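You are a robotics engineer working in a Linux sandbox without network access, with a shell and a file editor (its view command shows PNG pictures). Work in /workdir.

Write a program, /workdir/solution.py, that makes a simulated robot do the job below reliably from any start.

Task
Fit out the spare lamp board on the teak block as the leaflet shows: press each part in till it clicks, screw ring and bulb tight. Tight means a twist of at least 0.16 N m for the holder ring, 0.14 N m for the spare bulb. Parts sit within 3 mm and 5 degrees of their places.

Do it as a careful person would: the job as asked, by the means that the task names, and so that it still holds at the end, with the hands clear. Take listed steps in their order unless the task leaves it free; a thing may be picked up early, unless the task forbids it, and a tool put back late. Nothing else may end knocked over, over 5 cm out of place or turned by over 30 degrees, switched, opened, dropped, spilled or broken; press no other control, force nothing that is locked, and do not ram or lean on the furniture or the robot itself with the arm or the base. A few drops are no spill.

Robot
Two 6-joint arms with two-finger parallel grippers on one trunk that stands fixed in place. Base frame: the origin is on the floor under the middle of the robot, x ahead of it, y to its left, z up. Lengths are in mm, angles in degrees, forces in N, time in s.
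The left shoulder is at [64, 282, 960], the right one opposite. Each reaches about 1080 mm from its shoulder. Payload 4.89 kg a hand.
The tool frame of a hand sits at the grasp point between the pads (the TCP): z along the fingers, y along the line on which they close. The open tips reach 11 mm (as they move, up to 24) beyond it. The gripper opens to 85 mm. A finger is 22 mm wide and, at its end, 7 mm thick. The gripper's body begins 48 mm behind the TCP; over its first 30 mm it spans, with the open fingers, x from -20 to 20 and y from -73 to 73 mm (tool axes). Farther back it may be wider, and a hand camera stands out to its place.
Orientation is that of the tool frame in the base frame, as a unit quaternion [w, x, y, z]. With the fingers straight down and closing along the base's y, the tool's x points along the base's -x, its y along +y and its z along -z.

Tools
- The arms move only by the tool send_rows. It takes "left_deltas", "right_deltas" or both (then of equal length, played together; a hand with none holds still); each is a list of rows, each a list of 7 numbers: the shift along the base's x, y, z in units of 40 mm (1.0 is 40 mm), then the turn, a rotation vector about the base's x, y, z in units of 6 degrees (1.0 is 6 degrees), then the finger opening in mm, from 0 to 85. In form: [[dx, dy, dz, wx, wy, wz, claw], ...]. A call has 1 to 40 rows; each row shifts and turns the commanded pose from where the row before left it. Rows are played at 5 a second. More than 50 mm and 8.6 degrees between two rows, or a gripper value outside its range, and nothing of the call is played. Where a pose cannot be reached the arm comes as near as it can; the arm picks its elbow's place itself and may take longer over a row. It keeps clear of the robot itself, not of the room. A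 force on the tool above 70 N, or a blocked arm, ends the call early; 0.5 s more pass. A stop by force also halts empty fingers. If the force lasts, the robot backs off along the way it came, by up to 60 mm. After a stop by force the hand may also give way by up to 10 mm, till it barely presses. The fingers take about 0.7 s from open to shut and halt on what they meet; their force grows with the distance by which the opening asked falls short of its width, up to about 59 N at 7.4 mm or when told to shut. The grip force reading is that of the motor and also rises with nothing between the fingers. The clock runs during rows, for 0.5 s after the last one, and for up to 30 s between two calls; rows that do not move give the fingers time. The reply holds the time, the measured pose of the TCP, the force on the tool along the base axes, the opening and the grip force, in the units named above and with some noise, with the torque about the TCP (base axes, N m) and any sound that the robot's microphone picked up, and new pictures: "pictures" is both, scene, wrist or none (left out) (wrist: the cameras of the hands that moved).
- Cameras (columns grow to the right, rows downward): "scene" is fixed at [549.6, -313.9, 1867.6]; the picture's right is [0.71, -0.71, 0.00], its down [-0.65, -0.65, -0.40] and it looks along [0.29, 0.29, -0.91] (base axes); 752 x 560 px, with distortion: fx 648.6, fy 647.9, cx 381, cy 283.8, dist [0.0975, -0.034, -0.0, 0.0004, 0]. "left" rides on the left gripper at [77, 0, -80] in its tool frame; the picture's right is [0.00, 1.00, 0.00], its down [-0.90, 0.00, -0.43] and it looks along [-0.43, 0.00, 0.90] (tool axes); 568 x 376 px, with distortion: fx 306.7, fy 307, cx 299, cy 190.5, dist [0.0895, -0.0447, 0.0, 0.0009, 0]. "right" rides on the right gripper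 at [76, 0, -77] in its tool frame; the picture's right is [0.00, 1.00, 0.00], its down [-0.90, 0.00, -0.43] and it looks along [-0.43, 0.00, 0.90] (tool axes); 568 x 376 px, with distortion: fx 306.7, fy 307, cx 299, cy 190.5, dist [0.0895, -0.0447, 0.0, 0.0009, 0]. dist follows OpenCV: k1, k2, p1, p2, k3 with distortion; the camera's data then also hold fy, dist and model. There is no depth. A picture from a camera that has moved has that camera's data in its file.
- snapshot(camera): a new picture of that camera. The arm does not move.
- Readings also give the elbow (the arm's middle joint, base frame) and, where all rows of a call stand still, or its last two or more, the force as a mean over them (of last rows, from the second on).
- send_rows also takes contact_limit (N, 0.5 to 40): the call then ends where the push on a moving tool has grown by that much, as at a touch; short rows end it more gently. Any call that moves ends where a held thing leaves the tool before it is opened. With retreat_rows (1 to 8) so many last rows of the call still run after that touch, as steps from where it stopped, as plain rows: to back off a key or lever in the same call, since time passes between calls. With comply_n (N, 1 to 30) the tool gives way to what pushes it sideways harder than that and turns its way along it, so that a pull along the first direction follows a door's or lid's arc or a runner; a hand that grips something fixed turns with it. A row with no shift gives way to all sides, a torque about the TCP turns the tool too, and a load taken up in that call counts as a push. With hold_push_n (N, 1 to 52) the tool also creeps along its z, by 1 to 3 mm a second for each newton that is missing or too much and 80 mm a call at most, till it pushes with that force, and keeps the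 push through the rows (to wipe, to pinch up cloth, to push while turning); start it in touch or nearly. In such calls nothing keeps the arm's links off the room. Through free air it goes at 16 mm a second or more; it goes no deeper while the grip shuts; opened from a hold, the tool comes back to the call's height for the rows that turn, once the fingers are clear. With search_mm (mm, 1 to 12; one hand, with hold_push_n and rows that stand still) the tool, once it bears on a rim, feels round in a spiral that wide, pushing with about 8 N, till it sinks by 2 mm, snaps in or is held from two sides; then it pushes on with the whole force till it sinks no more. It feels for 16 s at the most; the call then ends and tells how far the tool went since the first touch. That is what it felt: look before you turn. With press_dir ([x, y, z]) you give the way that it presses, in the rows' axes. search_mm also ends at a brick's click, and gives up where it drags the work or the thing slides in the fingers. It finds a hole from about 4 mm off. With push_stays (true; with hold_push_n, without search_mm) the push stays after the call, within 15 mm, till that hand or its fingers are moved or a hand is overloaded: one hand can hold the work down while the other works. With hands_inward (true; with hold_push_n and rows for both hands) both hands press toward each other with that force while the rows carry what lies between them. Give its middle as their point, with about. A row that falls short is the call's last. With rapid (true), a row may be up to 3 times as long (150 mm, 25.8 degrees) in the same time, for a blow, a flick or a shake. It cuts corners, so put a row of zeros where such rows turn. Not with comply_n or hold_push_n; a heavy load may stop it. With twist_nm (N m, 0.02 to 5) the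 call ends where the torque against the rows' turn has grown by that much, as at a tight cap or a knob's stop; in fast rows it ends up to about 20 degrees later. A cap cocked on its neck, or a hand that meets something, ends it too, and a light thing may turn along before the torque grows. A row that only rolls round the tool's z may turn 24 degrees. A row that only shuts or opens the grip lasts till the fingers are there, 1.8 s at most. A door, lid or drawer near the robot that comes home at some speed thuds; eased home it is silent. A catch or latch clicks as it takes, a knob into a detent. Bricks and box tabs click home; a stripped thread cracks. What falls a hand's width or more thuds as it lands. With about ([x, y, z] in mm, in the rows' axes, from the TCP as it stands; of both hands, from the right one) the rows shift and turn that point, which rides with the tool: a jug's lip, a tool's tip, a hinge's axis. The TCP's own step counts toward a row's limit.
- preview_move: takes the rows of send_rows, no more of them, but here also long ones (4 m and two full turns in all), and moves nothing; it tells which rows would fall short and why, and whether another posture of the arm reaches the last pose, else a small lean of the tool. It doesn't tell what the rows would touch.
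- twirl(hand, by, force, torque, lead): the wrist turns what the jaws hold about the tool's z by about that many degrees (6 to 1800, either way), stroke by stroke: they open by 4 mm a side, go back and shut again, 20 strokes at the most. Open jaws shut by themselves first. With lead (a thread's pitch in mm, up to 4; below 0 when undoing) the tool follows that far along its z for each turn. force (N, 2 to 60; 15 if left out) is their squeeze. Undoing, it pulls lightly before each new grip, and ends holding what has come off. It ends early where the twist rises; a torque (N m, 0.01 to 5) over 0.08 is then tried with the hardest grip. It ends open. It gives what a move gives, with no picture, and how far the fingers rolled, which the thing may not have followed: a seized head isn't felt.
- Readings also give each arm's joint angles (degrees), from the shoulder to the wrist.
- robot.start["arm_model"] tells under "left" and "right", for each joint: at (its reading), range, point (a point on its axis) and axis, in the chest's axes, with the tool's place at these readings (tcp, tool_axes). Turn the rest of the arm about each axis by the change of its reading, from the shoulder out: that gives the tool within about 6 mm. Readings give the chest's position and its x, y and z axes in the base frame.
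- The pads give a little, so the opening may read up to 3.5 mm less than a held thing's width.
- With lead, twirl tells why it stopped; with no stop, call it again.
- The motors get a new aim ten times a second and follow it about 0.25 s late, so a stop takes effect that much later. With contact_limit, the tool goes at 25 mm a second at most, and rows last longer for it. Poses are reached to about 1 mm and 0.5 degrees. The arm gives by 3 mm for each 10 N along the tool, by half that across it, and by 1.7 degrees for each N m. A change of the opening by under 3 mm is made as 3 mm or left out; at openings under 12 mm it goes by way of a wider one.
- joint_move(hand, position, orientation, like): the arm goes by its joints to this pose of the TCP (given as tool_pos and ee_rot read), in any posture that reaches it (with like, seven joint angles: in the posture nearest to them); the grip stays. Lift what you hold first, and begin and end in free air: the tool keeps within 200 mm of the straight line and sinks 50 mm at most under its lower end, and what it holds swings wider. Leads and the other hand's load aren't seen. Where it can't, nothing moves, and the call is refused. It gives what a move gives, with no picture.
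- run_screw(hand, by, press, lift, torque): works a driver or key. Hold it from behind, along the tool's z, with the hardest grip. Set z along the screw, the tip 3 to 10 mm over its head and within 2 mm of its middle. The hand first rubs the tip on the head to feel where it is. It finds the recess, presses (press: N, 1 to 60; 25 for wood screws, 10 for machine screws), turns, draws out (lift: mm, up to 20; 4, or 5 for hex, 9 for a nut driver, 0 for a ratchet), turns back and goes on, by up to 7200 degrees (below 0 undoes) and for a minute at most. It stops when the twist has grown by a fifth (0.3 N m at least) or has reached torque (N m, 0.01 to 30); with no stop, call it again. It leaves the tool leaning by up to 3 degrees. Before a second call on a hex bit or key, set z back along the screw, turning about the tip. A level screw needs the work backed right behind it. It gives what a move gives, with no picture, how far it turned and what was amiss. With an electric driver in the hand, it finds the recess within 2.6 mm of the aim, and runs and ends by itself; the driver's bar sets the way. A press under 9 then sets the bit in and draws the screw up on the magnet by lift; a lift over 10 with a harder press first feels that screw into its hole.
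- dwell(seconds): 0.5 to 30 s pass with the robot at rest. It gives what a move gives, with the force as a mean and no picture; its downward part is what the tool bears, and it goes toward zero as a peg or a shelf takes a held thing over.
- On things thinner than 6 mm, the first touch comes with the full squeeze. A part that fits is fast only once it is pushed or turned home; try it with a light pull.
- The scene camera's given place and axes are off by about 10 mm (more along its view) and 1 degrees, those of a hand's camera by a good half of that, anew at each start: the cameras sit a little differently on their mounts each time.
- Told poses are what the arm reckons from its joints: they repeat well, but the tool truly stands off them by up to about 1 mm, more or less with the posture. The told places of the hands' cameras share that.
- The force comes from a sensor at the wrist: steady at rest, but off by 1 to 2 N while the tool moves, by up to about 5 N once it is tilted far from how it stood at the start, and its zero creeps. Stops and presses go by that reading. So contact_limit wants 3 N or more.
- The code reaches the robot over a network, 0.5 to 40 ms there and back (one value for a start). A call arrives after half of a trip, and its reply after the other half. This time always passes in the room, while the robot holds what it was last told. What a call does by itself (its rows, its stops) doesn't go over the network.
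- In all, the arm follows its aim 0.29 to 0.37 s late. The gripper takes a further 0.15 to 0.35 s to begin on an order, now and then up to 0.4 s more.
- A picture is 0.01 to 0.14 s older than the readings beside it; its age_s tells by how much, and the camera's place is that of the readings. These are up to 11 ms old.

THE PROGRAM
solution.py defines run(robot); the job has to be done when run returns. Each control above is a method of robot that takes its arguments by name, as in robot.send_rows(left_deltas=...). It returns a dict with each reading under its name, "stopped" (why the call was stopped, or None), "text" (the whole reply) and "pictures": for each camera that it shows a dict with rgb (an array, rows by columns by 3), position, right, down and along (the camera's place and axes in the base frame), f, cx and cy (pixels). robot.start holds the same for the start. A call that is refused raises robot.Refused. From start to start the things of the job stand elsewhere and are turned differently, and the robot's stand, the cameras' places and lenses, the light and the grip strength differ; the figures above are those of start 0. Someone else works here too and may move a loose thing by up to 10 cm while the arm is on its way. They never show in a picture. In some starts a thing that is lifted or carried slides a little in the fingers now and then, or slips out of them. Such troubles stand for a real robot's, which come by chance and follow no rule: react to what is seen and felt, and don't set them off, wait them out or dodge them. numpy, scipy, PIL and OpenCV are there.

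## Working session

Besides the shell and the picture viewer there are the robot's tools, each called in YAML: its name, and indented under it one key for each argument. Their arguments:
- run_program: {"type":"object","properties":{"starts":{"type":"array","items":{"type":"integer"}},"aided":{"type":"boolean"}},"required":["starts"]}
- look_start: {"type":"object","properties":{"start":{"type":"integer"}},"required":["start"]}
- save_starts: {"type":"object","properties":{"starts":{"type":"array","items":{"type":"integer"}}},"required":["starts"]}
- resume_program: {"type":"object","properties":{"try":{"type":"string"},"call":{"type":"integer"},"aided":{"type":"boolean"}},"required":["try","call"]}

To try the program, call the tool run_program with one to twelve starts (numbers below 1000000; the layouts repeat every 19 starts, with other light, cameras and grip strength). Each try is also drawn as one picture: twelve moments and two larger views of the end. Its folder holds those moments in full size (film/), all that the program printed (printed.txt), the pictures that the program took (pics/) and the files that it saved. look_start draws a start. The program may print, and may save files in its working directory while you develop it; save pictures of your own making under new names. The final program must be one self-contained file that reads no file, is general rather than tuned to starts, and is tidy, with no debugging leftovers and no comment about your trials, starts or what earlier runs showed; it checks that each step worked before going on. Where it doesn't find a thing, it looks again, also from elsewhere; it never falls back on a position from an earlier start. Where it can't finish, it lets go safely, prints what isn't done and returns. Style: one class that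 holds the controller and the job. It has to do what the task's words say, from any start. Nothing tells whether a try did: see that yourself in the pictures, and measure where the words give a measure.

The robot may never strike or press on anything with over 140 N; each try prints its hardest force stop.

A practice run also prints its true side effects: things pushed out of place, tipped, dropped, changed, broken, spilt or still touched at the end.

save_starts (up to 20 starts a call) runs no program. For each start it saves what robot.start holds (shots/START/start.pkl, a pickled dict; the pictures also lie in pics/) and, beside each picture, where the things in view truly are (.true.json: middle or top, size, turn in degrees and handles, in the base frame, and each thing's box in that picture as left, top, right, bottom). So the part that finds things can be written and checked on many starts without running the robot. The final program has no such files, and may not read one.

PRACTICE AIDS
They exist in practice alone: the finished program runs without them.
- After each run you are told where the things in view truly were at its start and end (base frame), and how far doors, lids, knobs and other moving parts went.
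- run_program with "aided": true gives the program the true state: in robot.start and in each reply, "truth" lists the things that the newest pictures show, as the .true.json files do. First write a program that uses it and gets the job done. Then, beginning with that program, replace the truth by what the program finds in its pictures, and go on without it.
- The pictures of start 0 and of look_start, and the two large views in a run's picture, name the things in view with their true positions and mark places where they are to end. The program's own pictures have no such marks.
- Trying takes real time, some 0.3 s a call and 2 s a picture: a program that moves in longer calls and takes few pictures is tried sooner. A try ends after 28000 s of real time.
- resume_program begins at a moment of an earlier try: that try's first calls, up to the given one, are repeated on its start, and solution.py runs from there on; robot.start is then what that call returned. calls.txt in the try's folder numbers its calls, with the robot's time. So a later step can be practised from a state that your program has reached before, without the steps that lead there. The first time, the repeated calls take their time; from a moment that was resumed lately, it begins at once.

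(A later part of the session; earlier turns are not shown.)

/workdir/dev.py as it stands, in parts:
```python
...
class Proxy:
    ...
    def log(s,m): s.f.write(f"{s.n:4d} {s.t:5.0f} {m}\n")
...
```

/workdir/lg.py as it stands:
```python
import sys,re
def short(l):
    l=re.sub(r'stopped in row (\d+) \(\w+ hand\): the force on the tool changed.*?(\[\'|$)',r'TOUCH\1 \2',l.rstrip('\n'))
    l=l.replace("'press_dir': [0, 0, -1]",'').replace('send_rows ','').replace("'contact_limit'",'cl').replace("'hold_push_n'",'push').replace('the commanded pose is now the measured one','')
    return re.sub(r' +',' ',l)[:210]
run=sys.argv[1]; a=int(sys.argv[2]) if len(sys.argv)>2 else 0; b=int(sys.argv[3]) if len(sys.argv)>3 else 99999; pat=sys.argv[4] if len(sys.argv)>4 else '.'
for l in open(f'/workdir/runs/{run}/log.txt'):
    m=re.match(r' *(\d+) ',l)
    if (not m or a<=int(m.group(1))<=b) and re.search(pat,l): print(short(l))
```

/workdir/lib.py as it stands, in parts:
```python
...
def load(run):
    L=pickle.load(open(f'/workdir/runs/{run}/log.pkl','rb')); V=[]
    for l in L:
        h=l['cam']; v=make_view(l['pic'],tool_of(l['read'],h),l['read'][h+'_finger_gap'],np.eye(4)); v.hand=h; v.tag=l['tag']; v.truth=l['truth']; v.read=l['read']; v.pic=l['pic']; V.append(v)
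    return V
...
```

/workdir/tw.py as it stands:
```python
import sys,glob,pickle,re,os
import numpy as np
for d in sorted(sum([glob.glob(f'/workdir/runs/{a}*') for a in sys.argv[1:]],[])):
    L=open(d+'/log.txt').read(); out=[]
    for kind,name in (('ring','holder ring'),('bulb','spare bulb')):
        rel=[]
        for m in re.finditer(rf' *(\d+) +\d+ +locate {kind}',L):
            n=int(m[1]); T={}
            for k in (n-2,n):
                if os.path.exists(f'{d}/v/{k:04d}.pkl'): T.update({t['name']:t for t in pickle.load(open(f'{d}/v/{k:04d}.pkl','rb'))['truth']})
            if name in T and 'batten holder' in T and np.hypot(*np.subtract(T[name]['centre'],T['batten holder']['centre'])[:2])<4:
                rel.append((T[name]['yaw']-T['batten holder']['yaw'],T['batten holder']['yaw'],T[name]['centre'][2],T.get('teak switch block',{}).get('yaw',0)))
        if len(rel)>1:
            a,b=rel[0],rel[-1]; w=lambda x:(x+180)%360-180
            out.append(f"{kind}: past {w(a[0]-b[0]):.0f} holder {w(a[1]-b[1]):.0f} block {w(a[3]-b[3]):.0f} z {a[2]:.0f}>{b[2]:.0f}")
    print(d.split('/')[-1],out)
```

run_program:
  starts: [22,24,25,30,33,34,35]
  aided: true

```text
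start 22: the program ran to its end; ended at 1454 s after 675 calls; force stops 0; side effects: none; picture: runs/016_start22/film.png
truly, at the start (base frame, mm): teak switch block middle [821.0, -132.0, 778.0], turned -95.0 degrees; switch insert middle [689.0, 242.0, 780.0], turned 132.0 degrees; switch insert middle [758.0, 367.0, 772.0], turned -24.0 degrees; switch insert middle [693.0, 359.0, 772.0], turned -6.0 degrees; fan regulator middle [738.0, 115.0, 786.0], turned -24.0 degrees; regulator cap middle [858.0, 286.0, 777.0], turned 122.0 degrees; fuse base middle [872.0, 368.0, 775.0], turned -153.0 degrees; fuse carrier middle [815.0, 155.0, 784.0], turned -90.0 degrees; pilot lens middle [764.0, 24.0, 771.0], turned -112.0 degrees; socket insert middle [713.0, -304.0, 783.0], turned 86.0 degrees; two pin adaptor middle [695.0, -498.0, 782.0], turned 71.0 degrees; batten holder middle [761.0, -384.0, 790.0], turned 94.0 degrees; holder ring middle [764.0, -469.0, 777.0], turned 10.0 degrees; spare bulb middle [837.0, -460.0, 818.0], turned -90.0 degrees; switch parts board middle [770.0, 175.0, 770.0], turned -90.0 degrees; lamp parts board middle [767.0, -412.0, 773.0], turned -90.0 degrees
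truly, at the end (base frame, mm): teak switch block middle [821.0, -133.0, 778.0], turned -95.0 degrees; switch insert middle [791.0, -27.0, 796.0], turned -95.0 degrees; switch insert middle [788.0, -66.0, 796.0], turned -95.0 degrees; switch insert middle [785.0, -106.0, 796.0], turned -95.0 degrees; fan regulator middle [780.0, -156.0, 799.0], turned 85.0 degrees; regulator cap middle [780.0, -156.0, 816.0], turned -46.0 degrees; fuse base middle [864.0, -86.0, 796.0], turned 85.0 degrees; fuse carrier middle [864.0, -86.0, 816.0], turned -95.0 degrees; pilot lens middle [868.0, -33.0, 798.0], turned 31.0 degrees; socket insert middle [775.0, -219.0, 797.0], turned 86.0 degrees; two pin adaptor middle [775.0, -218.0, 822.0], turned 86.0 degrees; batten holder middle [856.0, -171.0, 806.0], turned -143.0 degrees; holder ring middle [856.0, -171.0, 813.0], turned 77.0 degrees; spare bulb middle [856.0, -171.0, 858.0], turned 39.0 degrees
truly, parts that move: far lid corner tab turns from 90 (shut) to 0 (open) degrees: 0 at the start, 0 to 0 on the way, -0 at the end; near front hook tab turns from 90 (shut) to 0 (open) degrees: 36 at the start, -0 to 36 on the way, 36 at the end; near lid corner tab turns from 90 (shut) to 0 (open) degrees: 0 at the start, 0 to 0 on the way, 0 at the end; tuck flap turns from 90 (shut) to 0 (open) degrees: 0 at the start, 0 to 0 on the way, 0 at the end; far lid corner tab turns from 90 (shut) to 0 (open) degrees: 0 at the start, 0 to 0 on the way, 0 at the end; far lid corner tab turns from 90 (shut) to 0 (open) degrees: -0 at the start, -0 to -0 on the way, -0 at the end

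start 24: the program ran to its end; ended at 1248 s after 608 calls; force stops 0; side effects: none; picture: runs/016_start24/film.png
truly, at the start (base frame, mm): teak switch block middle [712.0, 21.0, 778.0], turned -43.0 degrees; switch insert middle [620.0, 378.0, 780.0], turned 46.0 degrees; switch insert middle [648.0, 304.0, 780.0], turned -125.0 degrees; switch insert middle [734.0, 521.0, 772.0], turned -95.0 degrees; fan regulator middle [723.0, 271.0, 786.0], turned -75.0 degrees; regulator cap middle [596.0, 500.0, 769.0], turned 82.0 degrees; fuse base middle [714.0, 426.0, 783.0], turned 13.0 degrees; fuse carrier middle [744.0, 354.0, 779.0], turned 8.0 degrees; pilot lens middle [689.0, 196.0, 779.0], turned -79.0 degrees; socket insert middle [695.0, -239.0, 785.0], turned -86.0 degrees; two pin adaptor middle [589.0, -295.0, 782.0], turned -49.0 degrees; batten holder middle [778.0, -252.0, 790.0], turned 66.0 degrees; holder ring middle [669.0, -349.0, 777.0], turned -118.0 degrees; spare bulb middle [758.0, -341.0, 818.0], turned -101.0 degrees; switch parts board middle [670.0, 325.0, 770.0], turned -90.0 degrees; lamp parts board middle [698.0, -281.0, 773.0], turned -101.0 degrees
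truly, at the end (base frame, mm): teak switch block middle [712.0, 22.0, 778.0], turned -43.0 degrees; switch insert middle [610.0, 63.0, 796.0], turned -43.0 degrees; switch insert middle [668.0, 9.0, 796.0], turned -43.0 degrees; switch insert middle [639.0, 36.0, 796.0], turned -43.0 degrees; fan regulator middle [705.0, -25.0, 799.0], turned -43.0 degrees; regulator cap middle [705.0, -25.0, 816.0], turned 81.0 degrees; fuse base middle [701.0, 84.0, 795.0], turned 137.0 degrees; fuse carrier middle [700.0, 83.0, 815.0], turned 137.0 degrees; pilot lens middle [662.0, 120.0, 798.0], turned 115.0 degrees; socket insert middle [751.0, -68.0, 797.0], turned 137.0 degrees; two pin adaptor middle [751.0, -68.0, 822.0], turned 137.0 degrees; batten holder middle [763.0, 26.0, 806.0], turned 6.0 degrees; holder ring middle [763.0, 26.0, 813.0], turned -136.0 degrees; spare bulb middle [763.0, 26.0, 858.0], turned -91.0 degrees; yellow t-shirt middle [678.0, 696.0, 789.0], its own corners (two of the hem, then the upper outer ends) [[599.0, 689.0, 761.0], [671.0, 698.0, 761.0], [728.0, 596.0, 761.0], [623.0, 771.0, 761.0]], the middle of its top edge [762.0, 672.0, 765.0], 20% lying open; switch parts board middle [670.0, 325.0, 770.0], turned -90.0 degrees
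truly, parts that move: far lid corner tab turns from 90 (shut) to 0 (open) degrees: -0 at the start, -0 to -0 on the way, -0 at the end; near front hook tab turns from 90 (shut) to 0 (open) degrees: 36 at the start, 36 to 36 on the way, 36 at the end; near front hook tab turns from 90 (shut) to 0 (open) degrees: 18 at the start, 18 to 18 on the way, 18 at the end; near front hook tab turns from 90 (shut) to 0 (open) degrees: 36 at the start, -0 to 36 on the way, 36 at the end; near lid corner tab turns from 90 (shut) to 0 (open) degrees: 0 at the start, 0 to 0 on the way, 0 at the end; far lid corner tab turns from 90 (shut) to 0 (open) degrees: 0 at the start, 0 to 0 on the way, 0 at the end; far lid corner tab turns from 90 (shut) to 0 (open) degrees: -0 at the start, -0 to -0 on the way, -0 at the end; tuck flap turns from 90 (shut) to 0 (open) degrees: 0 at the start, 0 to 0 on the way, 0 at the end

start 25: the program ran to its end; ended at 1281 s after 584 calls; force stops 0; side effects: none; picture: runs/016_start25/film.png
truly, at the start (base frame, mm): teak switch block middle [710.0, -102.0, 778.0], turned 153.0 degrees; switch insert middle [585.0, 413.0, 772.0], turned 108.0 degrees; switch insert middle [752.0, 417.0, 772.0], turned 123.0 degrees; switch insert middle [573.0, 225.0, 778.0], turned 142.0 degrees; fan regulator middle [580.0, 75.0, 784.0], turned -50.0 degrees; regulator cap middle [637.0, 314.0, 777.0], turned 89.0 degrees; fuse base middle [787.0, 190.0, 774.0], turned 174.0 degrees; fuse carrier middle [693.0, 233.0, 779.0], turned 137.0 degrees; pilot lens middle [699.0, 163.0, 779.0], turned -157.0 degrees; socket insert middle [691.0, -282.0, 785.0], turned -119.0 degrees; two pin adaptor middle [622.0, -432.0, 782.0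], turned -130.0 degrees; batten holder middle [790.0, -348.0, 790.0], turned -163.0 degrees; holder ring middle [599.0, -347.0, 774.0], turned -156.0 degrees; spare bulb middle [719.0, -484.0, 783.0], turned -93.0 degrees; lamp parts board middle [722.0, -362.0, 773.0], turned -87.0 degrees; switch parts board middle [670.0, 225.0, 770.0], turned -90.0 degrees
truly, at the end (base frame, mm): teak switch block middle [711.0, -102.0, 778.0], turned 153.0 degrees; switch insert middle [785.0, -96.0, 796.0], turned 153.0 degrees; switch insert middle [820.0, -114.0, 796.0], turned 153.0 degrees; switch insert middle [749.0, -78.0, 796.0], turned 152.0 degrees; fan regulator middle [704.0, -55.0, 799.0], turned 153.0 degrees; regulator cap middle [704.0, -55.0, 816.0], turned 69.0 degrees; fuse base middle [738.0, -158.0, 795.0], turned -27.0 degrees; fuse carrier middle [738.0, -158.0, 816.0], turned 153.0 degrees; pilot lens middle [785.0, -183.0, 798.0], turned -45.0 degrees; socket insert middle [648.0, -26.0, 797.0], turned -26.0 degrees; two pin adaptor middle [649.0, -27.0, 822.0], turned -26.0 degrees; batten holder middle [662.0, -120.0, 806.0], turned 122.0 degrees; holder ring middle [662.0, -120.0, 813.0], turned -35.0 degrees; spare bulb middle [662.0, -120.0, 858.0], turned 166.0 degrees; yellow t-shirt middle [678.0, 594.0, 792.0], its own corners (two of the hem, then the upper outer ends) [[599.0, 589.0, 761.0], [671.0, 599.0, 761.0], [728.0, 496.0, 761.0], [623.0, 671.0, 761.0]], the middle of its top edge [761.0, 572.0, 765.0], 20% lying open
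truly, parts that move: near front hook tab turns from 90 (shut) to 0 (open) degrees: 36 at the start, -0 to 36 on the way, 36 at the end; far lid corner tab turns from 90 (shut) to 0 (open) degrees: 0 at the start, 0 to 0 on the way, -0 at the end; near front hook tab turns from 90 (shut) to 0 (open) degrees: 36 at the start, 36 to 36 on the way, 36 at the end; near front hook tab turns from 90 (shut) to 0 (open) degrees: 18 at the start, 18 to 18 on the way, 18 at the end; near lid corner tab turns from 90 (shut) to 0 (open) degrees: 0 at the start, 0 to 0 on the way, 0 at the end; tuck flap turns from 90 (shut) to 0 (open) degrees: 0 at the start, 0 to 0 on the way, 0 at the end; far lid corner tab turns from 90 (shut) to 0 (open) degrees: 0 at the start, 0 to 0 on the way, 0 at the end; far lid corner tab turns from 90 (shut) to 0 (open) degrees: -0 at the start, -0 to -0 on the way, -0 at the end

start 30: the program ran to its end; ended at 1279 s after 621 calls; force stops 0; side effects: none; picture: runs/016_start30/film.png
truly, at the start (base frame, mm): teak switch block middle [692.0, 21.0, 778.0], turned -17.0 degrees; switch insert middle [636.0, 389.0, 780.0], turned 135.0 degrees; switch insert middle [648.0, 305.0, 780.0], turned 86.0 degrees; switch insert middle [607.0, 514.0, 772.0], turned -101.0 degrees; fan regulator middle [754.0, 181.0, 786.0], turned 107.0 degrees; regulator cap middle [673.0, 501.0, 769.0], turned -109.0 degrees; fuse base middle [765.0, 321.0, 783.0], turned 83.0 degrees; fuse carrier middle [738.0, 433.0, 779.0], turned 43.0 degrees; pilot lens middle [581.0, 215.0, 772.0], turned 156.0 degrees; socket insert middle [693.0, -364.0, 783.0], turned -167.0 degrees; two pin adaptor middle [673.0, -297.0, 782.0], turned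 85.0 degrees; batten holder middle [765.0, -235.0, 790.0], turned 106.0 degrees; holder ring middle [700.0, -164.0, 777.0], turned 6.0 degrees; spare bulb middle [580.0, -182.0, 788.0], turned -104.0 degrees; switch parts board middle [687.0, 316.0, 770.0], turned -92.0 degrees; lamp parts board middle [699.0, -253.0, 773.0], turned -89.0 degrees
truly, at the end (base frame, mm): teak switch block middle [693.0, 20.0, 778.0], turned -17.0 degrees; switch insert middle [621.0, 2.0, 796.0], turned -17.0 degrees; switch insert middle [583.0, 14.0, 796.0], turned -17.0 degrees; switch insert middle [659.0, -10.0, 796.0], turned -18.0 degrees; fan regulator middle [707.0, -25.0, 799.0], turned 162.0 degrees; regulator cap middle [707.0, -25.0, 816.0], turned -28.0 degrees; fuse base middle [656.0, 72.0, 796.0], turned 163.0 degrees; fuse carrier middle [656.0, 71.0, 816.0], turned 163.0 degrees; pilot lens middle [606.0, 87.0, 798.0], turned -140.0 degrees; socket insert middle [767.0, -44.0, 797.0], turned -17.0 degrees; two pin adaptor middle [768.0, -44.0, 822.0], turned -17.0 degrees; batten holder middle [737.0, 46.0, 806.0], turned 156.0 degrees; holder ring middle [737.0, 46.0, 813.0], turned -45.0 degrees; spare bulb middle [737.0, 46.0, 858.0], turned -136.0 degrees; yellow t-shirt middle [678.0, 694.0, 792.0], its own corners (two of the hem, then the upper outer ends) [[599.0, 689.0, 761.0], [671.0, 699.0, 761.0], [728.0, 596.0, 761.0], [623.0, 771.0, 761.0]], the middle of its top edge [761.0, 672.0, 765.0], 20% lying open
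truly, parts that move: near front hook tab turns from 90 (shut) to 0 (open) degrees: 36 at the start, -0 to 36 on the way, 36 at the end; far lid corner tab turns from 90 (shut) to 0 (open) degrees: -0 at the start, -0 to -0 on the way, -0 at the end; near front hook tab turns from 90 (shut) to 0 (open) degrees: 36 at the start, 36 to 36 on the way, 36 at the end; near front hook tab turns from 90 (shut) to 0 (open) degrees: 18 at the start, 18 to 18 on the way, 18 at the end; near lid corner tab turns from 90 (shut) to 0 (open) degrees: 0 at the start, 0 to 0 on the way, 0 at the end; tuck flap turns from 90 (shut) to 0 (open) degrees: 0 at the start, 0 to 0 on the way, 0 at the end; near lid corner tab turns from 90 (shut) to 0 (open) degrees: 0 at the start, 0 to 0 on the way, 0 at the end; near lid corner tab turns from 90 (shut) to 0 (open) degrees: 0 at the start, 0 to 0 on the way, 0 at the end

start 33: the program ran to its end; ended at 1256 s after 600 calls; force stops 0; side effects: none; picture: runs/016_start33/film.png
truly, at the start (base frame, mm): teak switch block middle [753.0, -126.0, 778.0], turned 0.0 degrees; switch insert middle [634.0, 309.0, 780.0], turned 101.0 degrees; switch insert middle [823.0, 421.0, 772.0], turned -33.0 degrees; switch insert middle [676.0, 195.0, 784.0], turned -90.0 degrees; fan regulator middle [648.0, 138.0, 786.0], turned -146.0 degrees; regulator cap middle [632.0, 396.0, 769.0], turned -10.0 degrees; fuse base middle [712.0, 406.0, 775.0], turned -156.0 degrees; fuse carrier middle [767.0, 275.0, 779.0], turned -101.0 degrees; pilot lens middle [770.0, 153.0, 779.0], turned 65.0 degrees; socket insert middle [630.0, -263.0, 782.0], turned 72.0 degrees; two pin adaptor middle [639.0, -403.0, 782.0], turned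 77.0 degrees; batten holder middle [785.0, -278.0, 790.0], turned -118.0 degrees; holder ring middle [746.0, -435.0, 777.0], turned 123.0 degrees; spare bulb middle [834.0, -326.0, 791.0], turned 86.0 degrees; switch parts board middle [721.0, 210.0, 770.0], turned -90.0 degrees; lamp parts board middle [750.0, -362.0, 773.0], turned -90.0 degrees
truly, at the end (base frame, mm): teak switch block middle [753.0, -126.0, 778.0], turned 0.0 degrees; switch insert middle [690.0, -165.0, 796.0], turned 0.0 degrees; switch insert middle [730.0, -165.0, 796.0], turned 0.0 degrees; switch insert middle [650.0, -165.0, 796.0], turned 0.0 degrees; fan regulator middle [780.0, -165.0, 799.0], turned 179.0 degrees; regulator cap middle [780.0, -165.0, 816.0], turned -106.0 degrees; fuse base middle [704.0, -88.0, 796.0], turned -1.0 degrees; fuse carrier middle [704.0, -89.0, 816.0], turned 179.0 degrees; pilot lens middle [651.0, -88.0, 798.0], turned 109.0 degrees; socket insert middle [843.0, -166.0, 797.0], turned 180.0 degrees; two pin adaptor middle [844.0, -166.0, 822.0], turned 180.0 degrees; batten holder middle [789.0, -88.0, 806.0], turned -109.0 degrees; holder ring middle [789.0, -88.0, 813.0], turned -116.0 degrees; spare bulb middle [789.0, -88.0, 858.0], turned 144.0 degrees; yellow t-shirt middle [728.0, 594.0, 792.0], its own corners (two of the hem, then the upper outer ends) [[649.0, 589.0, 761.0], [721.0, 599.0, 761.0], [778.0, 496.0, 761.0], [673.0, 671.0, 761.0]], the middle of its top edge [811.0, 572.0, 765.0], 20% lying open
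truly, parts that move: far lid corner tab turns from 90 (shut) to 0 (open) degrees: 0 at the start, 0 to 0 on the way, -0 at the end; near front hook tab turns from 90 (shut) to 0 (open) degrees: -0 at the start, -0 to 36 on the way, 36 at the end; near lid corner tab turns from 90 (shut) to 0 (open) degrees: 0 at the start, 0 to 0 on the way, 0 at the end; tuck flap turns from 90 (shut) to 0 (open) degrees: 0 at the start, 0 to 0 on the way, 0 at the end; far lid corner tab turns from 90 (shut) to 0 (open) degrees: 0 at the start, 0 to 0 on the way, 0 at the end; far lid corner tab turns from 90 (shut) to 0 (open) degrees: -0 at the start, -0 to -0 on the way, -0 at the end

start 34: the program ran to its end; ended at 1497 s after 706 calls; force stops 0; side effects: none; picture: runs/016_start34/film.png
truly, at the start (base frame, mm): teak switch block middle [828.0, 63.0, 778.0], turned 98.0 degrees; switch insert middle [676.0, 511.0, 779.0], turned 178.0 degrees; switch insert middle [823.0, 553.0, 772.0], turned 92.0 degrees; switch insert middle [774.0, 344.0, 780.0], turned -174.0 degrees; fan regulator middle [668.0, 221.0, 783.0], turned -28.0 degrees; regulator cap middle [773.0, 484.0, 777.0], turned -86.0 degrees; fuse base middle [880.0, 355.0, 774.0], turned -166.0 degrees; fuse carrier middle [732.0, 419.0, 779.0], turned -173.0 degrees; pilot lens middle [715.0, 305.0, 779.0], turned 16.0 degrees; socket insert middle [706.0, -215.0, 785.0], turned -10.0 degrees; two pin adaptor middle [720.0, -324.0, 781.0], turned -75.0 degrees; batten holder middle [887.0, -184.0, 790.0], turned -124.0 degrees; holder ring middle [799.0, -186.0, 777.0], turned -94.0 degrees; spare bulb middle [805.0, -329.0, 788.0], turned -132.0 degrees; lamp parts board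 middle [800.0, -220.0, 773.0], turned -90.0 degrees; switch parts board middle [767.0, 374.0, 770.0], turned -92.0 degrees
truly, at the end (base frame, mm): teak switch block middle [833.0, 35.0, 778.0], turned 97.0 degrees; switch insert middle [875.0, 16.0, 796.0], turned 98.0 degrees; switch insert middle [880.0, -23.0, 796.0], turned 97.0 degrees; switch insert middle [885.0, -63.0, 796.0], turned 97.0 degrees; fan regulator middle [869.0, 66.0, 799.0], turned -83.0 degrees; regulator cap middle [869.0, 66.0, 816.0], turned 178.0 degrees; fuse base middle [802.0, -20.0, 796.0], turned -83.0 degrees; fuse carrier middle [802.0, -20.0, 816.0], turned 97.0 degrees; pilot lens middle [808.0, -72.0, 798.0], turned -151.0 degrees; socket insert middle [861.0, 129.0, 797.0], turned -84.0 degrees; two pin adaptor middle [861.0, 128.0, 822.0], turned 96.0 degrees; batten holder middle [792.0, 65.0, 806.0], turned -115.0 degrees; holder ring middle [792.0, 65.0, 813.0], turned 104.0 degrees; spare bulb middle [792.0, 65.0, 858.0], turned -69.0 degrees
truly, parts that move: far lid corner tab turns from 90 (shut) to 0 (open) degrees: -0 at the start, -0 to -0 on the way, -0 at the end; near front hook tab turns from 90 (shut) to 0 (open) degrees: 36 at the start, 36 to 36 on the way, 36 at the end; near lid corner tab turns from 90 (shut) to 0 (open) degrees: 0 at the start, 0 to 0 on the way, 0 at the end; tuck flap turns from 90 (shut) to 0 (open) degrees: 0 at the start, 0 to 0 on the way, 0 at the end; far lid corner tab turns from 90 (shut) to 0 (open) degrees: 0 at the start, 0 to 0 on the way, 0 at the end; far lid corner tab turns from 90 (shut) to 0 (open) degrees: -0 at the start, -0 to -0 on the way, -0 at the end

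start 35: the program ran to its end; ended at 1317 s after 648 calls; force stops 0; side effects: none; picture: runs/016_start35/film.png
truly, at the start (base frame, mm): teak switch block middle [787.0, -83.0, 778.0], turned -90.0 degrees; switch insert middle [612.0, 279.0, 780.0], turned 96.0 degrees; switch insert middle [604.0, 417.0, 772.0], turned 28.0 degrees; switch insert middle [686.0, 399.0, 772.0], turned -113.0 degrees; fan regulator middle [600.0, 137.0, 786.0], turned 22.0 degrees; regulator cap middle [773.0, 419.0, 769.0], turned -25.0 degrees; fuse base middle [750.0, 262.0, 783.0], turned -117.0 degrees; fuse carrier middle [723.0, 196.0, 784.0], turned -87.0 degrees; pilot lens middle [754.0, 105.0, 779.0], turned -77.0 degrees; socket insert middle [602.0, -339.0, 785.0], turned -163.0 degrees; two pin adaptor middle [658.0, -266.0, 781.0], turned 143.0 degrees; batten holder middle [772.0, -337.0, 790.0], turned 48.0 degrees; holder ring middle [685.0, -430.0, 777.0], turned 77.0 degrees; spare bulb middle [793.0, -465.0, 789.0], turned -1.0 degrees; switch parts board middle [677.0, 214.0, 770.0], turned -87.0 degrees; near front hook tab middle [915.0, 328.0, 790.0], turned to 36.0 degrees (shut 90.0, open 0.0)
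truly, at the end (base frame, mm): teak switch block middle [790.0, -84.0, 778.0], turned -90.0 degrees; switch insert middle [751.0, 19.0, 796.0], turned -88.0 degrees; switch insert middle [751.0, -61.0, 796.0], turned -90.0 degrees; switch insert middle [751.0, -21.0, 796.0], turned -90.0 degrees; fan regulator middle [752.0, -111.0, 799.0], turned 90.0 degrees; regulator cap middle [752.0, -111.0, 816.0], turned -27.0 degrees; fuse base middle [828.0, -34.0, 796.0], turned -89.0 degrees; fuse carrier middle [828.0, -34.0, 816.0], turned -89.0 degrees; pilot lens middle [828.0, 19.0, 798.0], turned -165.0 degrees; socket insert middle [752.0, -174.0, 797.0], turned -89.0 degrees; two pin adaptor middle [752.0, -175.0, 822.0], turned 91.0 degrees; batten holder middle [829.0, -119.0, 806.0], turned -68.0 degrees; holder ring middle [829.0, -119.0, 813.0], turned 88.0 degrees; spare bulb middle [829.0, -119.0, 858.0], turned -126.0 degrees; yellow t-shirt middle [678.0, 594.0, 792.0], its own corners (two of the hem, then the upper outer ends) [[599.0, 589.0, 761.0], [671.0, 599.0, 761.0], [728.0, 496.0, 761.0], [623.0, 671.0, 761.0]], the middle of its top edge [761.0, 572.0, 765.0], 20% lying open; lamp parts board middle [700.0, -370.0, 773.0], turned -90.0 degrees
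truly, parts that move: near front hook tab turns from 90 (shut) to 0 (open) degrees: 36 at the start, -0 to 36 on the way, 36 at the end; far lid corner tab turns from 90 (shut) to 0 (open) degrees: 0 at the start, 0 to 0 on the way, -0 at the end; near front hook tab turns from 90 (shut) to 0 (open) degrees: 36 at the start, 36 to 36 on the way, 36 at the end; near front hook tab turns from 90 (shut) to 0 (open) degrees: 18 at the start, 18 to 18 on the way, 18 at the end; near lid corner tab turns from 90 (shut) to 0 (open) degrees: 0 at the start, 0 to 0 on the way, 0 at the end; far lid corner tab turns from 90 (shut) to 0 (open) degrees: 0 at the start, 0 to 0 on the way, 0 at the end; far lid corner tab turns from 90 (shut) to 0 (open) degrees: -0 at the start, -0 to -0 on the way, -0 at the end; tuck flap turns from 90 (shut) to 0 (open) degrees: 0 at the start, 0 to 0 on the way, 0 at the end
```

```bash
cd /workdir; python sm.py 016; python tw.py 016
```

```text
016_start22 t1454 n675 swit:p | swit:h | swit:h | sock:<192:socket slipped out of fingers> | lens:NUDGE@321,NUDGE@330,NUDGE@339,h,h,S | carr:p | adap:h,S VERDICT all in place block moved 1 turned 0 END cpu 88 MB 441
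016_start24 t1248 n608 swit:p | swit:h | swit:h | lens:h,h | carr:p | adap:p | bulb:p VERDICT all in place block moved 1 turned 0 END cpu 82 MB 444
016_start25 t1281 n584 swit:h | swit:Wloa@113,Wloa@115,Wloa@117,S | fuse:h | carr:p | adap:p | bulb:p VERDICT all in place block moved 1 turned 0 END cpu 90 MB 441
016_start30 t1279 n621 swit:h | swit:h | carr:S | ring:p | adap:h,p VERDICT all in place block moved 1 turned 0 END cpu 70 MB 442
016_start33 t1256 n600 swit:Wloa@83,Wloa@85,Wloa@87 | swit:h | sock:p | lens:h | carr:p | cap:p | ring:S | adap:h,p VERDICT all in place block moved 0 turned 0 END cpu 73 MB 443
016_start34 t1497 n706 swit:h,Wblo@73,Wblo@75,Wblo@77,<77:block is no longer where it was>,SURVEY(m0) | fuse:h | lens:h,p | carr:h,p | ring:p | adap:p | bulb:p VERDICT all in place block moved 28 turned -1 END cpu 109 MB 450
016_start35 t1317 n648 swit:Wblo@59,S | swit:h,p | lens:h,h | carr:p | ring:p | adap:h,p | bulb:p VERDICT all in place block moved 3 turned 0 END cpu 73 MB 442
016_start22 ['ring: past 0 holder 14 block 0 z 819>813', 'bulb: past 0 holder 2 block 0 z 869>858']
016_start24 ['ring: past -1 holder 9 block 0 z 819>813', 'bulb: past -2 holder 6 block 0 z 869>858']
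016_start25 ['ring: past -1 holder 4 block 0 z 819>813', 'bulb: past -2 holder 2 block 0 z 869>858']
016_start30 ['ring: past -1 holder 3 block 0 z 819>813', 'bulb: past 0 holder 2 block 0 z 869>858']
016_start33 ['ring: past 0 holder 9 block 0 z 819>813', 'bulb: past -1 holder 3 block 0 z 869>858']
016_start34 ['ring: past -1 holder 9 block 0 z 819>813', 'bulb: past -1 holder 4 block 0 z 869>858']
016_start35 ['ring: past -1 holder 11 block 0 z 819>813', 'bulb: past -1 holder 4 block 0 z 869>858']
```

```bash
cd /workdir && python lg.py 016_start34 42 140 | cut -c1-190 | head -50
```

```text
 42 71 survey cpu22 tables [758.2, 758.9] block [828. 63.6 776.6 -0. -0. 97.7] sock0.85 cap0.68 bulb0.64 swit0.62 swit0.60 carr0.60 ring0.59 swit0.58 fuse0.56 adap0.53 regu0.51 hold0.39 lens
 42 71 advance switch
 47 106 locate switch left [773.8 345.4 779.2] up[1.0, -0.0, 0.01] score 0.46 moved 0.4 1deg rocker 11 err[-0.2 1.4 -0.8] -0 0
 47 106 plan left t0hi w50.0 open64.0 cost 8.6 stops 324 cpu2.6
 51 115 {cl: 6} [780.0, 345.5, 795.8] F[0.6, 0.1, 0.1] M0.02 g64.3 
 54 120 pick gap 49.9 hover-correction [-0. -0. 0.2 0.1 -0.8 0.5]
 54 120 stop hop [690. -60. 770.2] up[1.0, 0.0, 0.1] t6lo
 56 126 load d[0.2 0. 0. ] r[ 0. -0.1 -0. ] score 0.32 err[-0.2 0.9 -0.2] 1 0
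 58 129 {cl: 3.5} [688.4, -63.9, 788.6] F[0.1, -0.1, 0.9] M0.01 g49.9 TOUCH5 
 58 129 feel short 5.3 off [ 0.6 -0.1 5.2]
 60 132 advance switch
 64 139 locate switch left [691.4 -57.8 771.9] up[0.97, 0.01, 0.23] score 0.42 moved 2.3 8deg rocker 26 err[ 0.4 1.2 -0.1] -1 0
 64 139 plan left t27lo w50.0 open64.0 cost 3.6 stops 0 cpu0.1
 68 149 {cl: 6} [684.9, -68.7, 786.8] F[1.7, 1.5, 0.0] M0.08 g64.3 
 71 154 pick gap 49.9 hover-correction [-0.4 0.1 -0. 0. 0.3 1.2]
 71 154 stop SEAT [880.5 -33.2 804.6] up[-0.0, -0.0, 1.0] t50hi depth 6.0
 73 158 load d[0.4 0. 0.2] r[ 0. -0.3 -0. ] score 0.37 err[ 0.2 1.3 -1.4] -2 0
 73 158 block True found 0.22 d[-0.2 -1.2 -0. ] r[0.0, -0.0, -0.58] err[-4.2 30. -1.4] 0 0 WRONG
 75 160 load d[0.7 0. 0.2] r[ 0. -0.5 -0. ] score 0.42 err[ 0.7 1. -0.7] -2 0
 75 160 block True found 0.24 d[-0.5 3.4 -0. ] r[-0.0, 0.0, 0.4] err[-5.4 33. -1.4] 0 1 WRONG
 77 161 load d[0.8 0. 0.1] r[ 0. -0.7 -0. ] score 0.45 err[ 0.5 0.6 -0.4] -2 0
 77 161 block False found 0.15 d[0. 0. 0.] r[0.0, 0.0, 0.0] err[-5.4 33. -1.4] 0 1 WRONG
 77 161 TROUBLE the block is no longer where it was
 80 168 {cl: 4} [684.9, -68.9, 786.7] F[2.0, 2.4, 3.1] M0.09 g49.9 
 82 170 advance switch
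 123 236 survey cpu23 tables [758.2, 758.9] block [833.2 33.6 776.7 -0. -0. 97.3] sock0.79 cap0.73 bulb0.63 swit0.62 swit0.61 fuse0.61 carr0.60 ring0.56 adap0.55 swit0.54 regu0.51 hold0.39 l
 123 236 advance switch
 127 269 locate switch right [690.5 -58.6 772.5] up[0.97, 0.01, 0.24] score 0.68 moved 0.7 1deg rocker 27 err[-0.5 0.4 0.5] -2 0
 127 269 plan left t36lo w50.0 open64.0 cost 3.6 stops 0 cpu0.1
 132 288 locate switch left [690.9 -57.8 771.3] up[0.97, 0.01, 0.24] score 0.50 moved 1.5 0deg rocker 20 err[-0.1 1.2 -0.7] -2 0
 132 288 plan left t26lo w50.0 open64.0 cost 3.7 stops 0 cpu0.1
 136 294 {cl: 6} [684.3, -68.8, 786.8] F[1.7, 1.7, 0.6] M0.08 g64.3 
 139 299 pick gap 49.9 hover-correction [ 0. 0.1 0.1 0. -0.2 0.2]
 139 299 stop SEAT [885. -63.7 804.7] up[0.0, -0.0, 1.0] t50hi depth 6.0
```

```bash
cd /workdir && python lg.py 016_start22 310 360 | cut -c1-170 | head -40; python lg.py 016_start35 42 75 | cut -c1-170 | head -30
```

```text
 310 631 {} [862.7, -85.0, 834.9] F[-6.6, -2.5, 21.7] M0.05 g0.0 ['heard: snap']
 311 632 {} [863.5, -85.6, 852.9] F[0.0, -0.1, -0.1] M0.01 g0.0 
 312 633 {} [862.4, -85.0, 864.4] F[0.0, -0.1, -0.7] M0.0 g0.0 
 312 633 DONE fuse base 82s cpu 41
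 312 633 advance lens
 316 641 locate lens right [764.2 24.5 771.9] up[0.95, -0.08, 0.31] score 0.38 moved 1.4 2deg err[0.2 0.5 0.9] -1 0
 316 641 plan none
 318 652 {cl: 4} [786.8, 36.4, 796.8] F[0.1, -0.2, 0.2] M0.02 g0.0 
 319 653 {cl: 6} [774.9, 29.4, 797.9] F[1.0, -0.5, 2.4] M0.03 g0.0 TOUCH6 
 319 653 feel short 37.2 off [32.3 18.5 1.1]
 321 656 nudged [-6.6 -5.1 0. ]
 321 656 advance lens
 325 665 locate lens right [759.4 22.5 771.8] up[1.0, -0.09, 0.0] score 0.45 moved 3.6 19deg err[-0.6 -0.5 0.8] -3 0
 325 665 plan none
 327 675 {cl: 4} [782.2, 36.0, 796.5] F[0.0, 0.0, 0.0] M0.04 g0.0 
 328 677 {cl: 6} [769.9, 28.7, 799.6] F[0.5, -0.4, 1.7] M0.03 g0.0 TOUCH6 
 328 677 feel short 36.8 off [31.9 18.2 3.1]
 330 679 nudged [-7. -3.9 0. ]
 330 679 advance lens
 334 686 locate lens right [756.4 22.2 772.3] up[1.0, -0.08, 0.01] score 0.43 moved 5.3 4deg err[-0.6 0.2 1.3] -4 0
 334 686 plan none
 336 696 {cl: 4} [778.9, 35.3, 796.7] F[-0.2, -0.2, 0.0] M0.04 g0.0 
 337 698 {cl: 6} [767.9, 27.9, 799.9] F[0.6, -0.2, 1.3] M0.03 g0.0 TOUCH6 
 337 698 feel short 37.9 off [33.2 18.1 3.2]
 339 700 nudged [-5.7 -4.2 0. ]
 339 700 advance lens
 343 708 locate lens right [754.4 19. 772.4] up[1.0, -0.08, 0.01] score 0.41 moved 3.8 2deg err[-0.6 0. 1.4] -4 0
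 343 708 plan right t15hi w21.8 open35.8 cost 16.8 stops 117 cpu3.0
 347 718 {cl: 6} [749.4, 14.6, 793.8] F[-0.5, 1.1, -1.3] M-0.02 g35.9 
 350 722 pick gap 21.1 hover-correction [-0.1 0.1 0.2 0.4 0.6 -0. ]
 350 722 stop hop [740. 100. 779.7] up[1.0, 0.0, 0.0] t0hi
 352 728 load d[0.3 0. 0.3] r[-0. 0.1 0. ] score 0.45 err[-0.3 1.3 2. ] -3 0
 354 731 {cl: 3.5} [741.7, 97.8, 803.5] F[0.3, -0.1, 1.0] M0.04 g21.1 TOUCH5 
 354 731 feel short 5.2 off [ 0.8 -0.7 5.1]
 356 734 advance lens
 360 741 locate lens right [736.9 97.1 779.6] up[1.0, 0.0, -0.06] score 0.58 moved 4.6 4deg err[-0.1 0.1 0.6] 0 0
 360 741 plan left t33lo w21.8 open35.8 cost 7.3 stops 117 cpu2.9
 42 69 survey cpu21 tables [757.4, 759.9] block [788. -83.4 776.8 0. -0. -89.6] fuse0.74 carr0.74 sock0.70 swit0.63 swit0.62 bulb0.59 regu0.58 adap0.54 swit0.54 lens0.53 
 42 69 advance switch
 46 100 locate switch right [612.4 279.3 780.5] up[1.0, -0.01, 0.02] score 0.71 moved 1.4 1deg rocker 32 err[0.4 0.3 0.5] -1 0
 46 100 plan right t29lo w50.0 open64.0 cost 5.7 stops 324 cpu2.5
 50 111 {cl: 6} [613.9, 265.8, 795.1] F[-1.3, -2.2, -0.3] M-0.13 g64.5 
 53 114 pick gap 49.9 hover-correction [ 0.2 -0.5 -0. 0.4 0.2 -0.3]
 53 114 stop SEAT [748.3 19.3 804.8] up[-0.0, 0.0, 1.0] t60hi depth 6.0
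 55 121 load d[0.3 0. 0.1] r[-0. -0.7 0. ] score 0.53 err[ 1.1 -0.4 0.9] -1 1
 55 121 block True found 0.48 d[ 0.3 -0.7 0.1] r[0.0, 0.0, 0.35] err[ 1.9 -0.9 -1.2] 0 1
 57 123 load d[0.4 0. 0. ] r[-0. -1.3 0. ] score 0.57 err[ 1.1 -0.9 0.1] -0 1
 57 123 block True found 0.53 d[1.6 0.4 0.2] r[0.01, -0.01, -0.13] err[ 3.3 -0.7 -1. ] 0 1
 59 124 load d[ 0.4 0. -0. ] r[-0. -1.6 0. ] score 0.58 err[ 1.5 -0.3 0.5] -0 1
 59 124 block True found 0.51 d[0.3 0. 0.1] r[0.0, -0.0, 0.12] err[ 3.7 -0.6 -0.9] 0 1 WRONG
 67 132 lined up in 8 off [ 0.3 -0.3 -9. ]
 68 133 {cl: 5} [749.9, 4.6, 824.3] F[-3.1, -2.7, -0.4] M-0.42 g49.9 TOUCH3 
 68 133 feel short 5.9 off [-0.2 -0.2 5.9]
 69 135 {cl: 12} [750.0, 4.8, 822.9] F[-2.2, -3.1, -1.1] M-0.36 g49.9 TOUCH6 
 69 135 feel short 10.5 off [ 0.1 0.2 10.5]
 70 153 {push: 10, 'search_mm': 4, } [749.9, 4.2, 815.6] F[0.7, -8.6, 7.5] M-0.39 g49.9 ['the right tool went since the first touch: [-0.4, -0.2, -0.1]']
 71 154 {cl: 3} [749.9, 4.2, 815.7] F[-2.1, -3.5, 0.3] M-0.36 g49.9 TOUCH3 
 71 154 feel short 6.1 off [0. 0. 6.1]
 71 154 sink True calls 4 at [-0.7 -0.1 -2.6] least 2.5
 73 157 advance switch
```

```bash
cd /workdir && python - <<'EOF'
import pickle,glob,re,numpy as np
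for f in sorted(glob.glob('runs/016_start34/v/00[4-7]*.pkl')):
    q=pickle.load(open(f,'rb')); print(q['n'],q['tool'][:3,3].round(),[(t['centre'],t['yaw']) for t in q['truth'] if t['name']=='teak switch block'])
F=[]
for d in glob.glob('runs/01[456]*/log.txt'):
    for l in open(d):
        m=re.search(r'block (True|False) found ([\d.]+)',l)
        if m: F.append((float(m[2]),'WRONG' in l,d[5:-8],l[:5]))
F.sort(); print(len(F),np.percentile([f[0] for f in F],[1,5,25,50])); print(F[:16])
EOF
python lg.py 016_start25 104 132 | cut -c1-170 | head -20;  python lg.py 016_start33 76 100 | cut -c1-170 | head -14
```

```text
45 [751. 358. 854.] [([828.0, 63.0, 778.0], 98.0)]
47 [762. 323. 855.] [([828.0, 63.0, 778.0], 98.0)]
49 [779. 346. 835.] [([828.0, 63.0, 778.0], 98.0)]
56 [687. -63. 812.] [([828.0, 63.0, 778.0], 98.0)]
62 [703. -37. 848.] [([828.0, 63.0, 778.0], 98.0)]
64 [668. -46. 847.] [([833.0, 33.0, 778.0], 97.0)]
66 [685. -69. 827.] [([833.0, 33.0, 778.0], 97.0)]
73 [880. -20. 851.] [([833.0, 33.0, 778.0], 97.0)]
75 [879. -22. 830.] [([833.0, 33.0, 778.0], 97.0)]
77 [878. -19. 829.] [([833.0, 33.0, 778.0], 97.0)]
851 [0.36 0.41 0.47 0.51]
[(0.15, True, '016_start34', '  77 '), (0.22, True, '016_start34', '  73 '), (0.24, True, '016_start34', '  75 '), (0.35, False, '015_start12', ' 373 '), (0.35, False, '015_start4', ' 394 '), (0.36, False, '015_start4', ' 461 '), (0.36, False, '015_start8', ' 315 '), (0.36, False, '016_start24', ' 299 '), (0.36, False, '016_start34', ' 507 '), (0.36, False, '016_start34', ' 509 '), (0.37, False, '014_start9', ' 413 '), (0.37, False, '015_start12', ' 467 '), (0.37, False, '015_start8', ' 317 '), (0.37, False, '016_start34', ' 421 '), (0.38, False, '014_start9', ' 522 '), (0.38, False, '014_start9', ' 542 ')]
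 104 246 locate switch right [585.3 413.3 773. ] up[1.0, 0.0, 0.03] score 0.71 moved 1.0 0deg rocker 36 err[0.3 0.3 1. ] -2 0
 104 246 plan right t28lo w50.0 open64.0 cost 5.2 stops 324 cpu2.2
 108 256 {cl: 6} [588.8, 401.1, 787.0] F[0.5, -0.3, 0.6] M0.03 g63.9 
 111 260 pick gap 50.0 hover-correction [ 0.1 -0. -0. 0. -0.1 0.2]
 111 260 stop SEAT [784.6 -96. 805.9] up[-0.0, 0.0, 1.0] t60hi depth 6.0
 113 267 load d[-1.7 -0.1 5.5] r[-0. 8.3 -0. ] score 0.49 err[ 0.7 -0.4 -0.3] 7 0 WRONG
 113 267 stop SEAT [784.6 -96. 802.9] up[-0.0, 0.0, 1.0] t52hi depth 9.0
 115 270 load d[-1.7 -0.1 5.5] r[-0. 8.3 -0. ] score 0.56 err[ 0.7 -0. -0.6] -9 0 WRONG
 115 270 block True found 0.63 d[-0.5 -0.3 0.5] r[-0.01, -0.02, 0.15] err[ 0.3 -0.7 0.3] 0 0
 117 272 load d[-1.6 -0.1 5.4] r[-0. 8.1 -0. ] score 0.57 err[ 1.4 -0.6 -0.4] -8 0 WRONG
 117 272 block True found 0.56 d[0.2 0. 0.1] r[-0.0, -0.0, -0.09] err[ 0.5 -0.6 0.4] 0 0
 125 281 lined up in 8 off [ -0.3 -0.2 -10.6]
 126 282 {cl: 5} [771.0, -89.3, 829.7] F[2.1, -0.6, 1.5] M0.01 g50.0 TOUCH3 
 126 282 feel short 6.8 off [-0.2 -0.1 6.8]
 127 284 {cl: 12} [771.0, -89.3, 829.8] F[1.9, -1.0, 1.4] M0.04 g50.0 TOUCH6 
 127 284 feel short 12.9 off [ 0. 0. 12.9]
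 128 290 {push: 10, 'search_mm': 4, } [770.9, -89.1, 817.4] F[0.4, -0.8, 0.9] M0.14 g50.0 stopped in row 3 (right hand): it sank and bears again, or is held from two side
 129 291 {cl: 3} [771.1, -89.3, 817.6] F[1.5, 0.0, 0.8] M0.23 g50.0 TOUCH4 
 129 291 feel short 6.2 off [ 0.2 -0.2 6.2]
 129 291 sink True calls 4 at [ 0.8 0.1 -4.8] least 5.5
 78 166 {cl: 6} [631.3, 293.1, 794.7] F[-0.5, 1.5, -1.4] M-0.05 g64.3 
 81 171 pick gap 49.9 hover-correction [-0.1 -0.1 -0.2 0.5 -0.6 -0. ]
 81 171 stop SEAT [ 689.9 -165.7 806.6] up[-0.0, 0.0, 1.0] t50hi depth 6.0
 83 177 load d[-2.7 -0. 6.6] r[ 0. -2. -0.] score 0.47 err[-0.1 -0.4 -3.9] 2 0 WRONG
 83 177 stop SEAT [ 689.9 -165.7 802.1] up[-0.0, 0.0, 1.0] t52hi depth 10.5
 85 179 load d[-2.7 -0. 6.6] r[ 0. -2.1 -0. ] score 0.43 err[ 0.4 -0.3 -3.9] -2 0 WRONG
 85 179 block True found 0.60 d[0.6 0.1 0.2] r[0.0, 0.01, -0.08] err[ 0.7 -1. 0.8] 0 -0
 87 181 load d[-2.7 -0. 6.6] r[ 0. -2.1 -0. ] score 0.41 err[-0.8 0.3 -3.7] -2 -0 WRONG
 87 181 block True found 0.60 d[-0.5 0.1 0. ] r[-0.0, 0.0, 0.0] err[ 0.2 -0.9 0.8] 0 -0
 87 181 lined up in 0 off [ -0.1 0.1 -13.9]
 88 183 {cl: 5} [707.9, -165.6, 822.9] F[0.2, -0.8, 0.8] M-0.08 g49.9 
 88 183 sink True calls 1 at [ 0.8 0. -0.6] least 7.0
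 90 186 advance switch
 94 194 block True found 0.54 d[-0.5 -0.3 0.4] r[0.0, 0.06, 0.05] err[-0.3 -1.2 1.1] 0 -0
```

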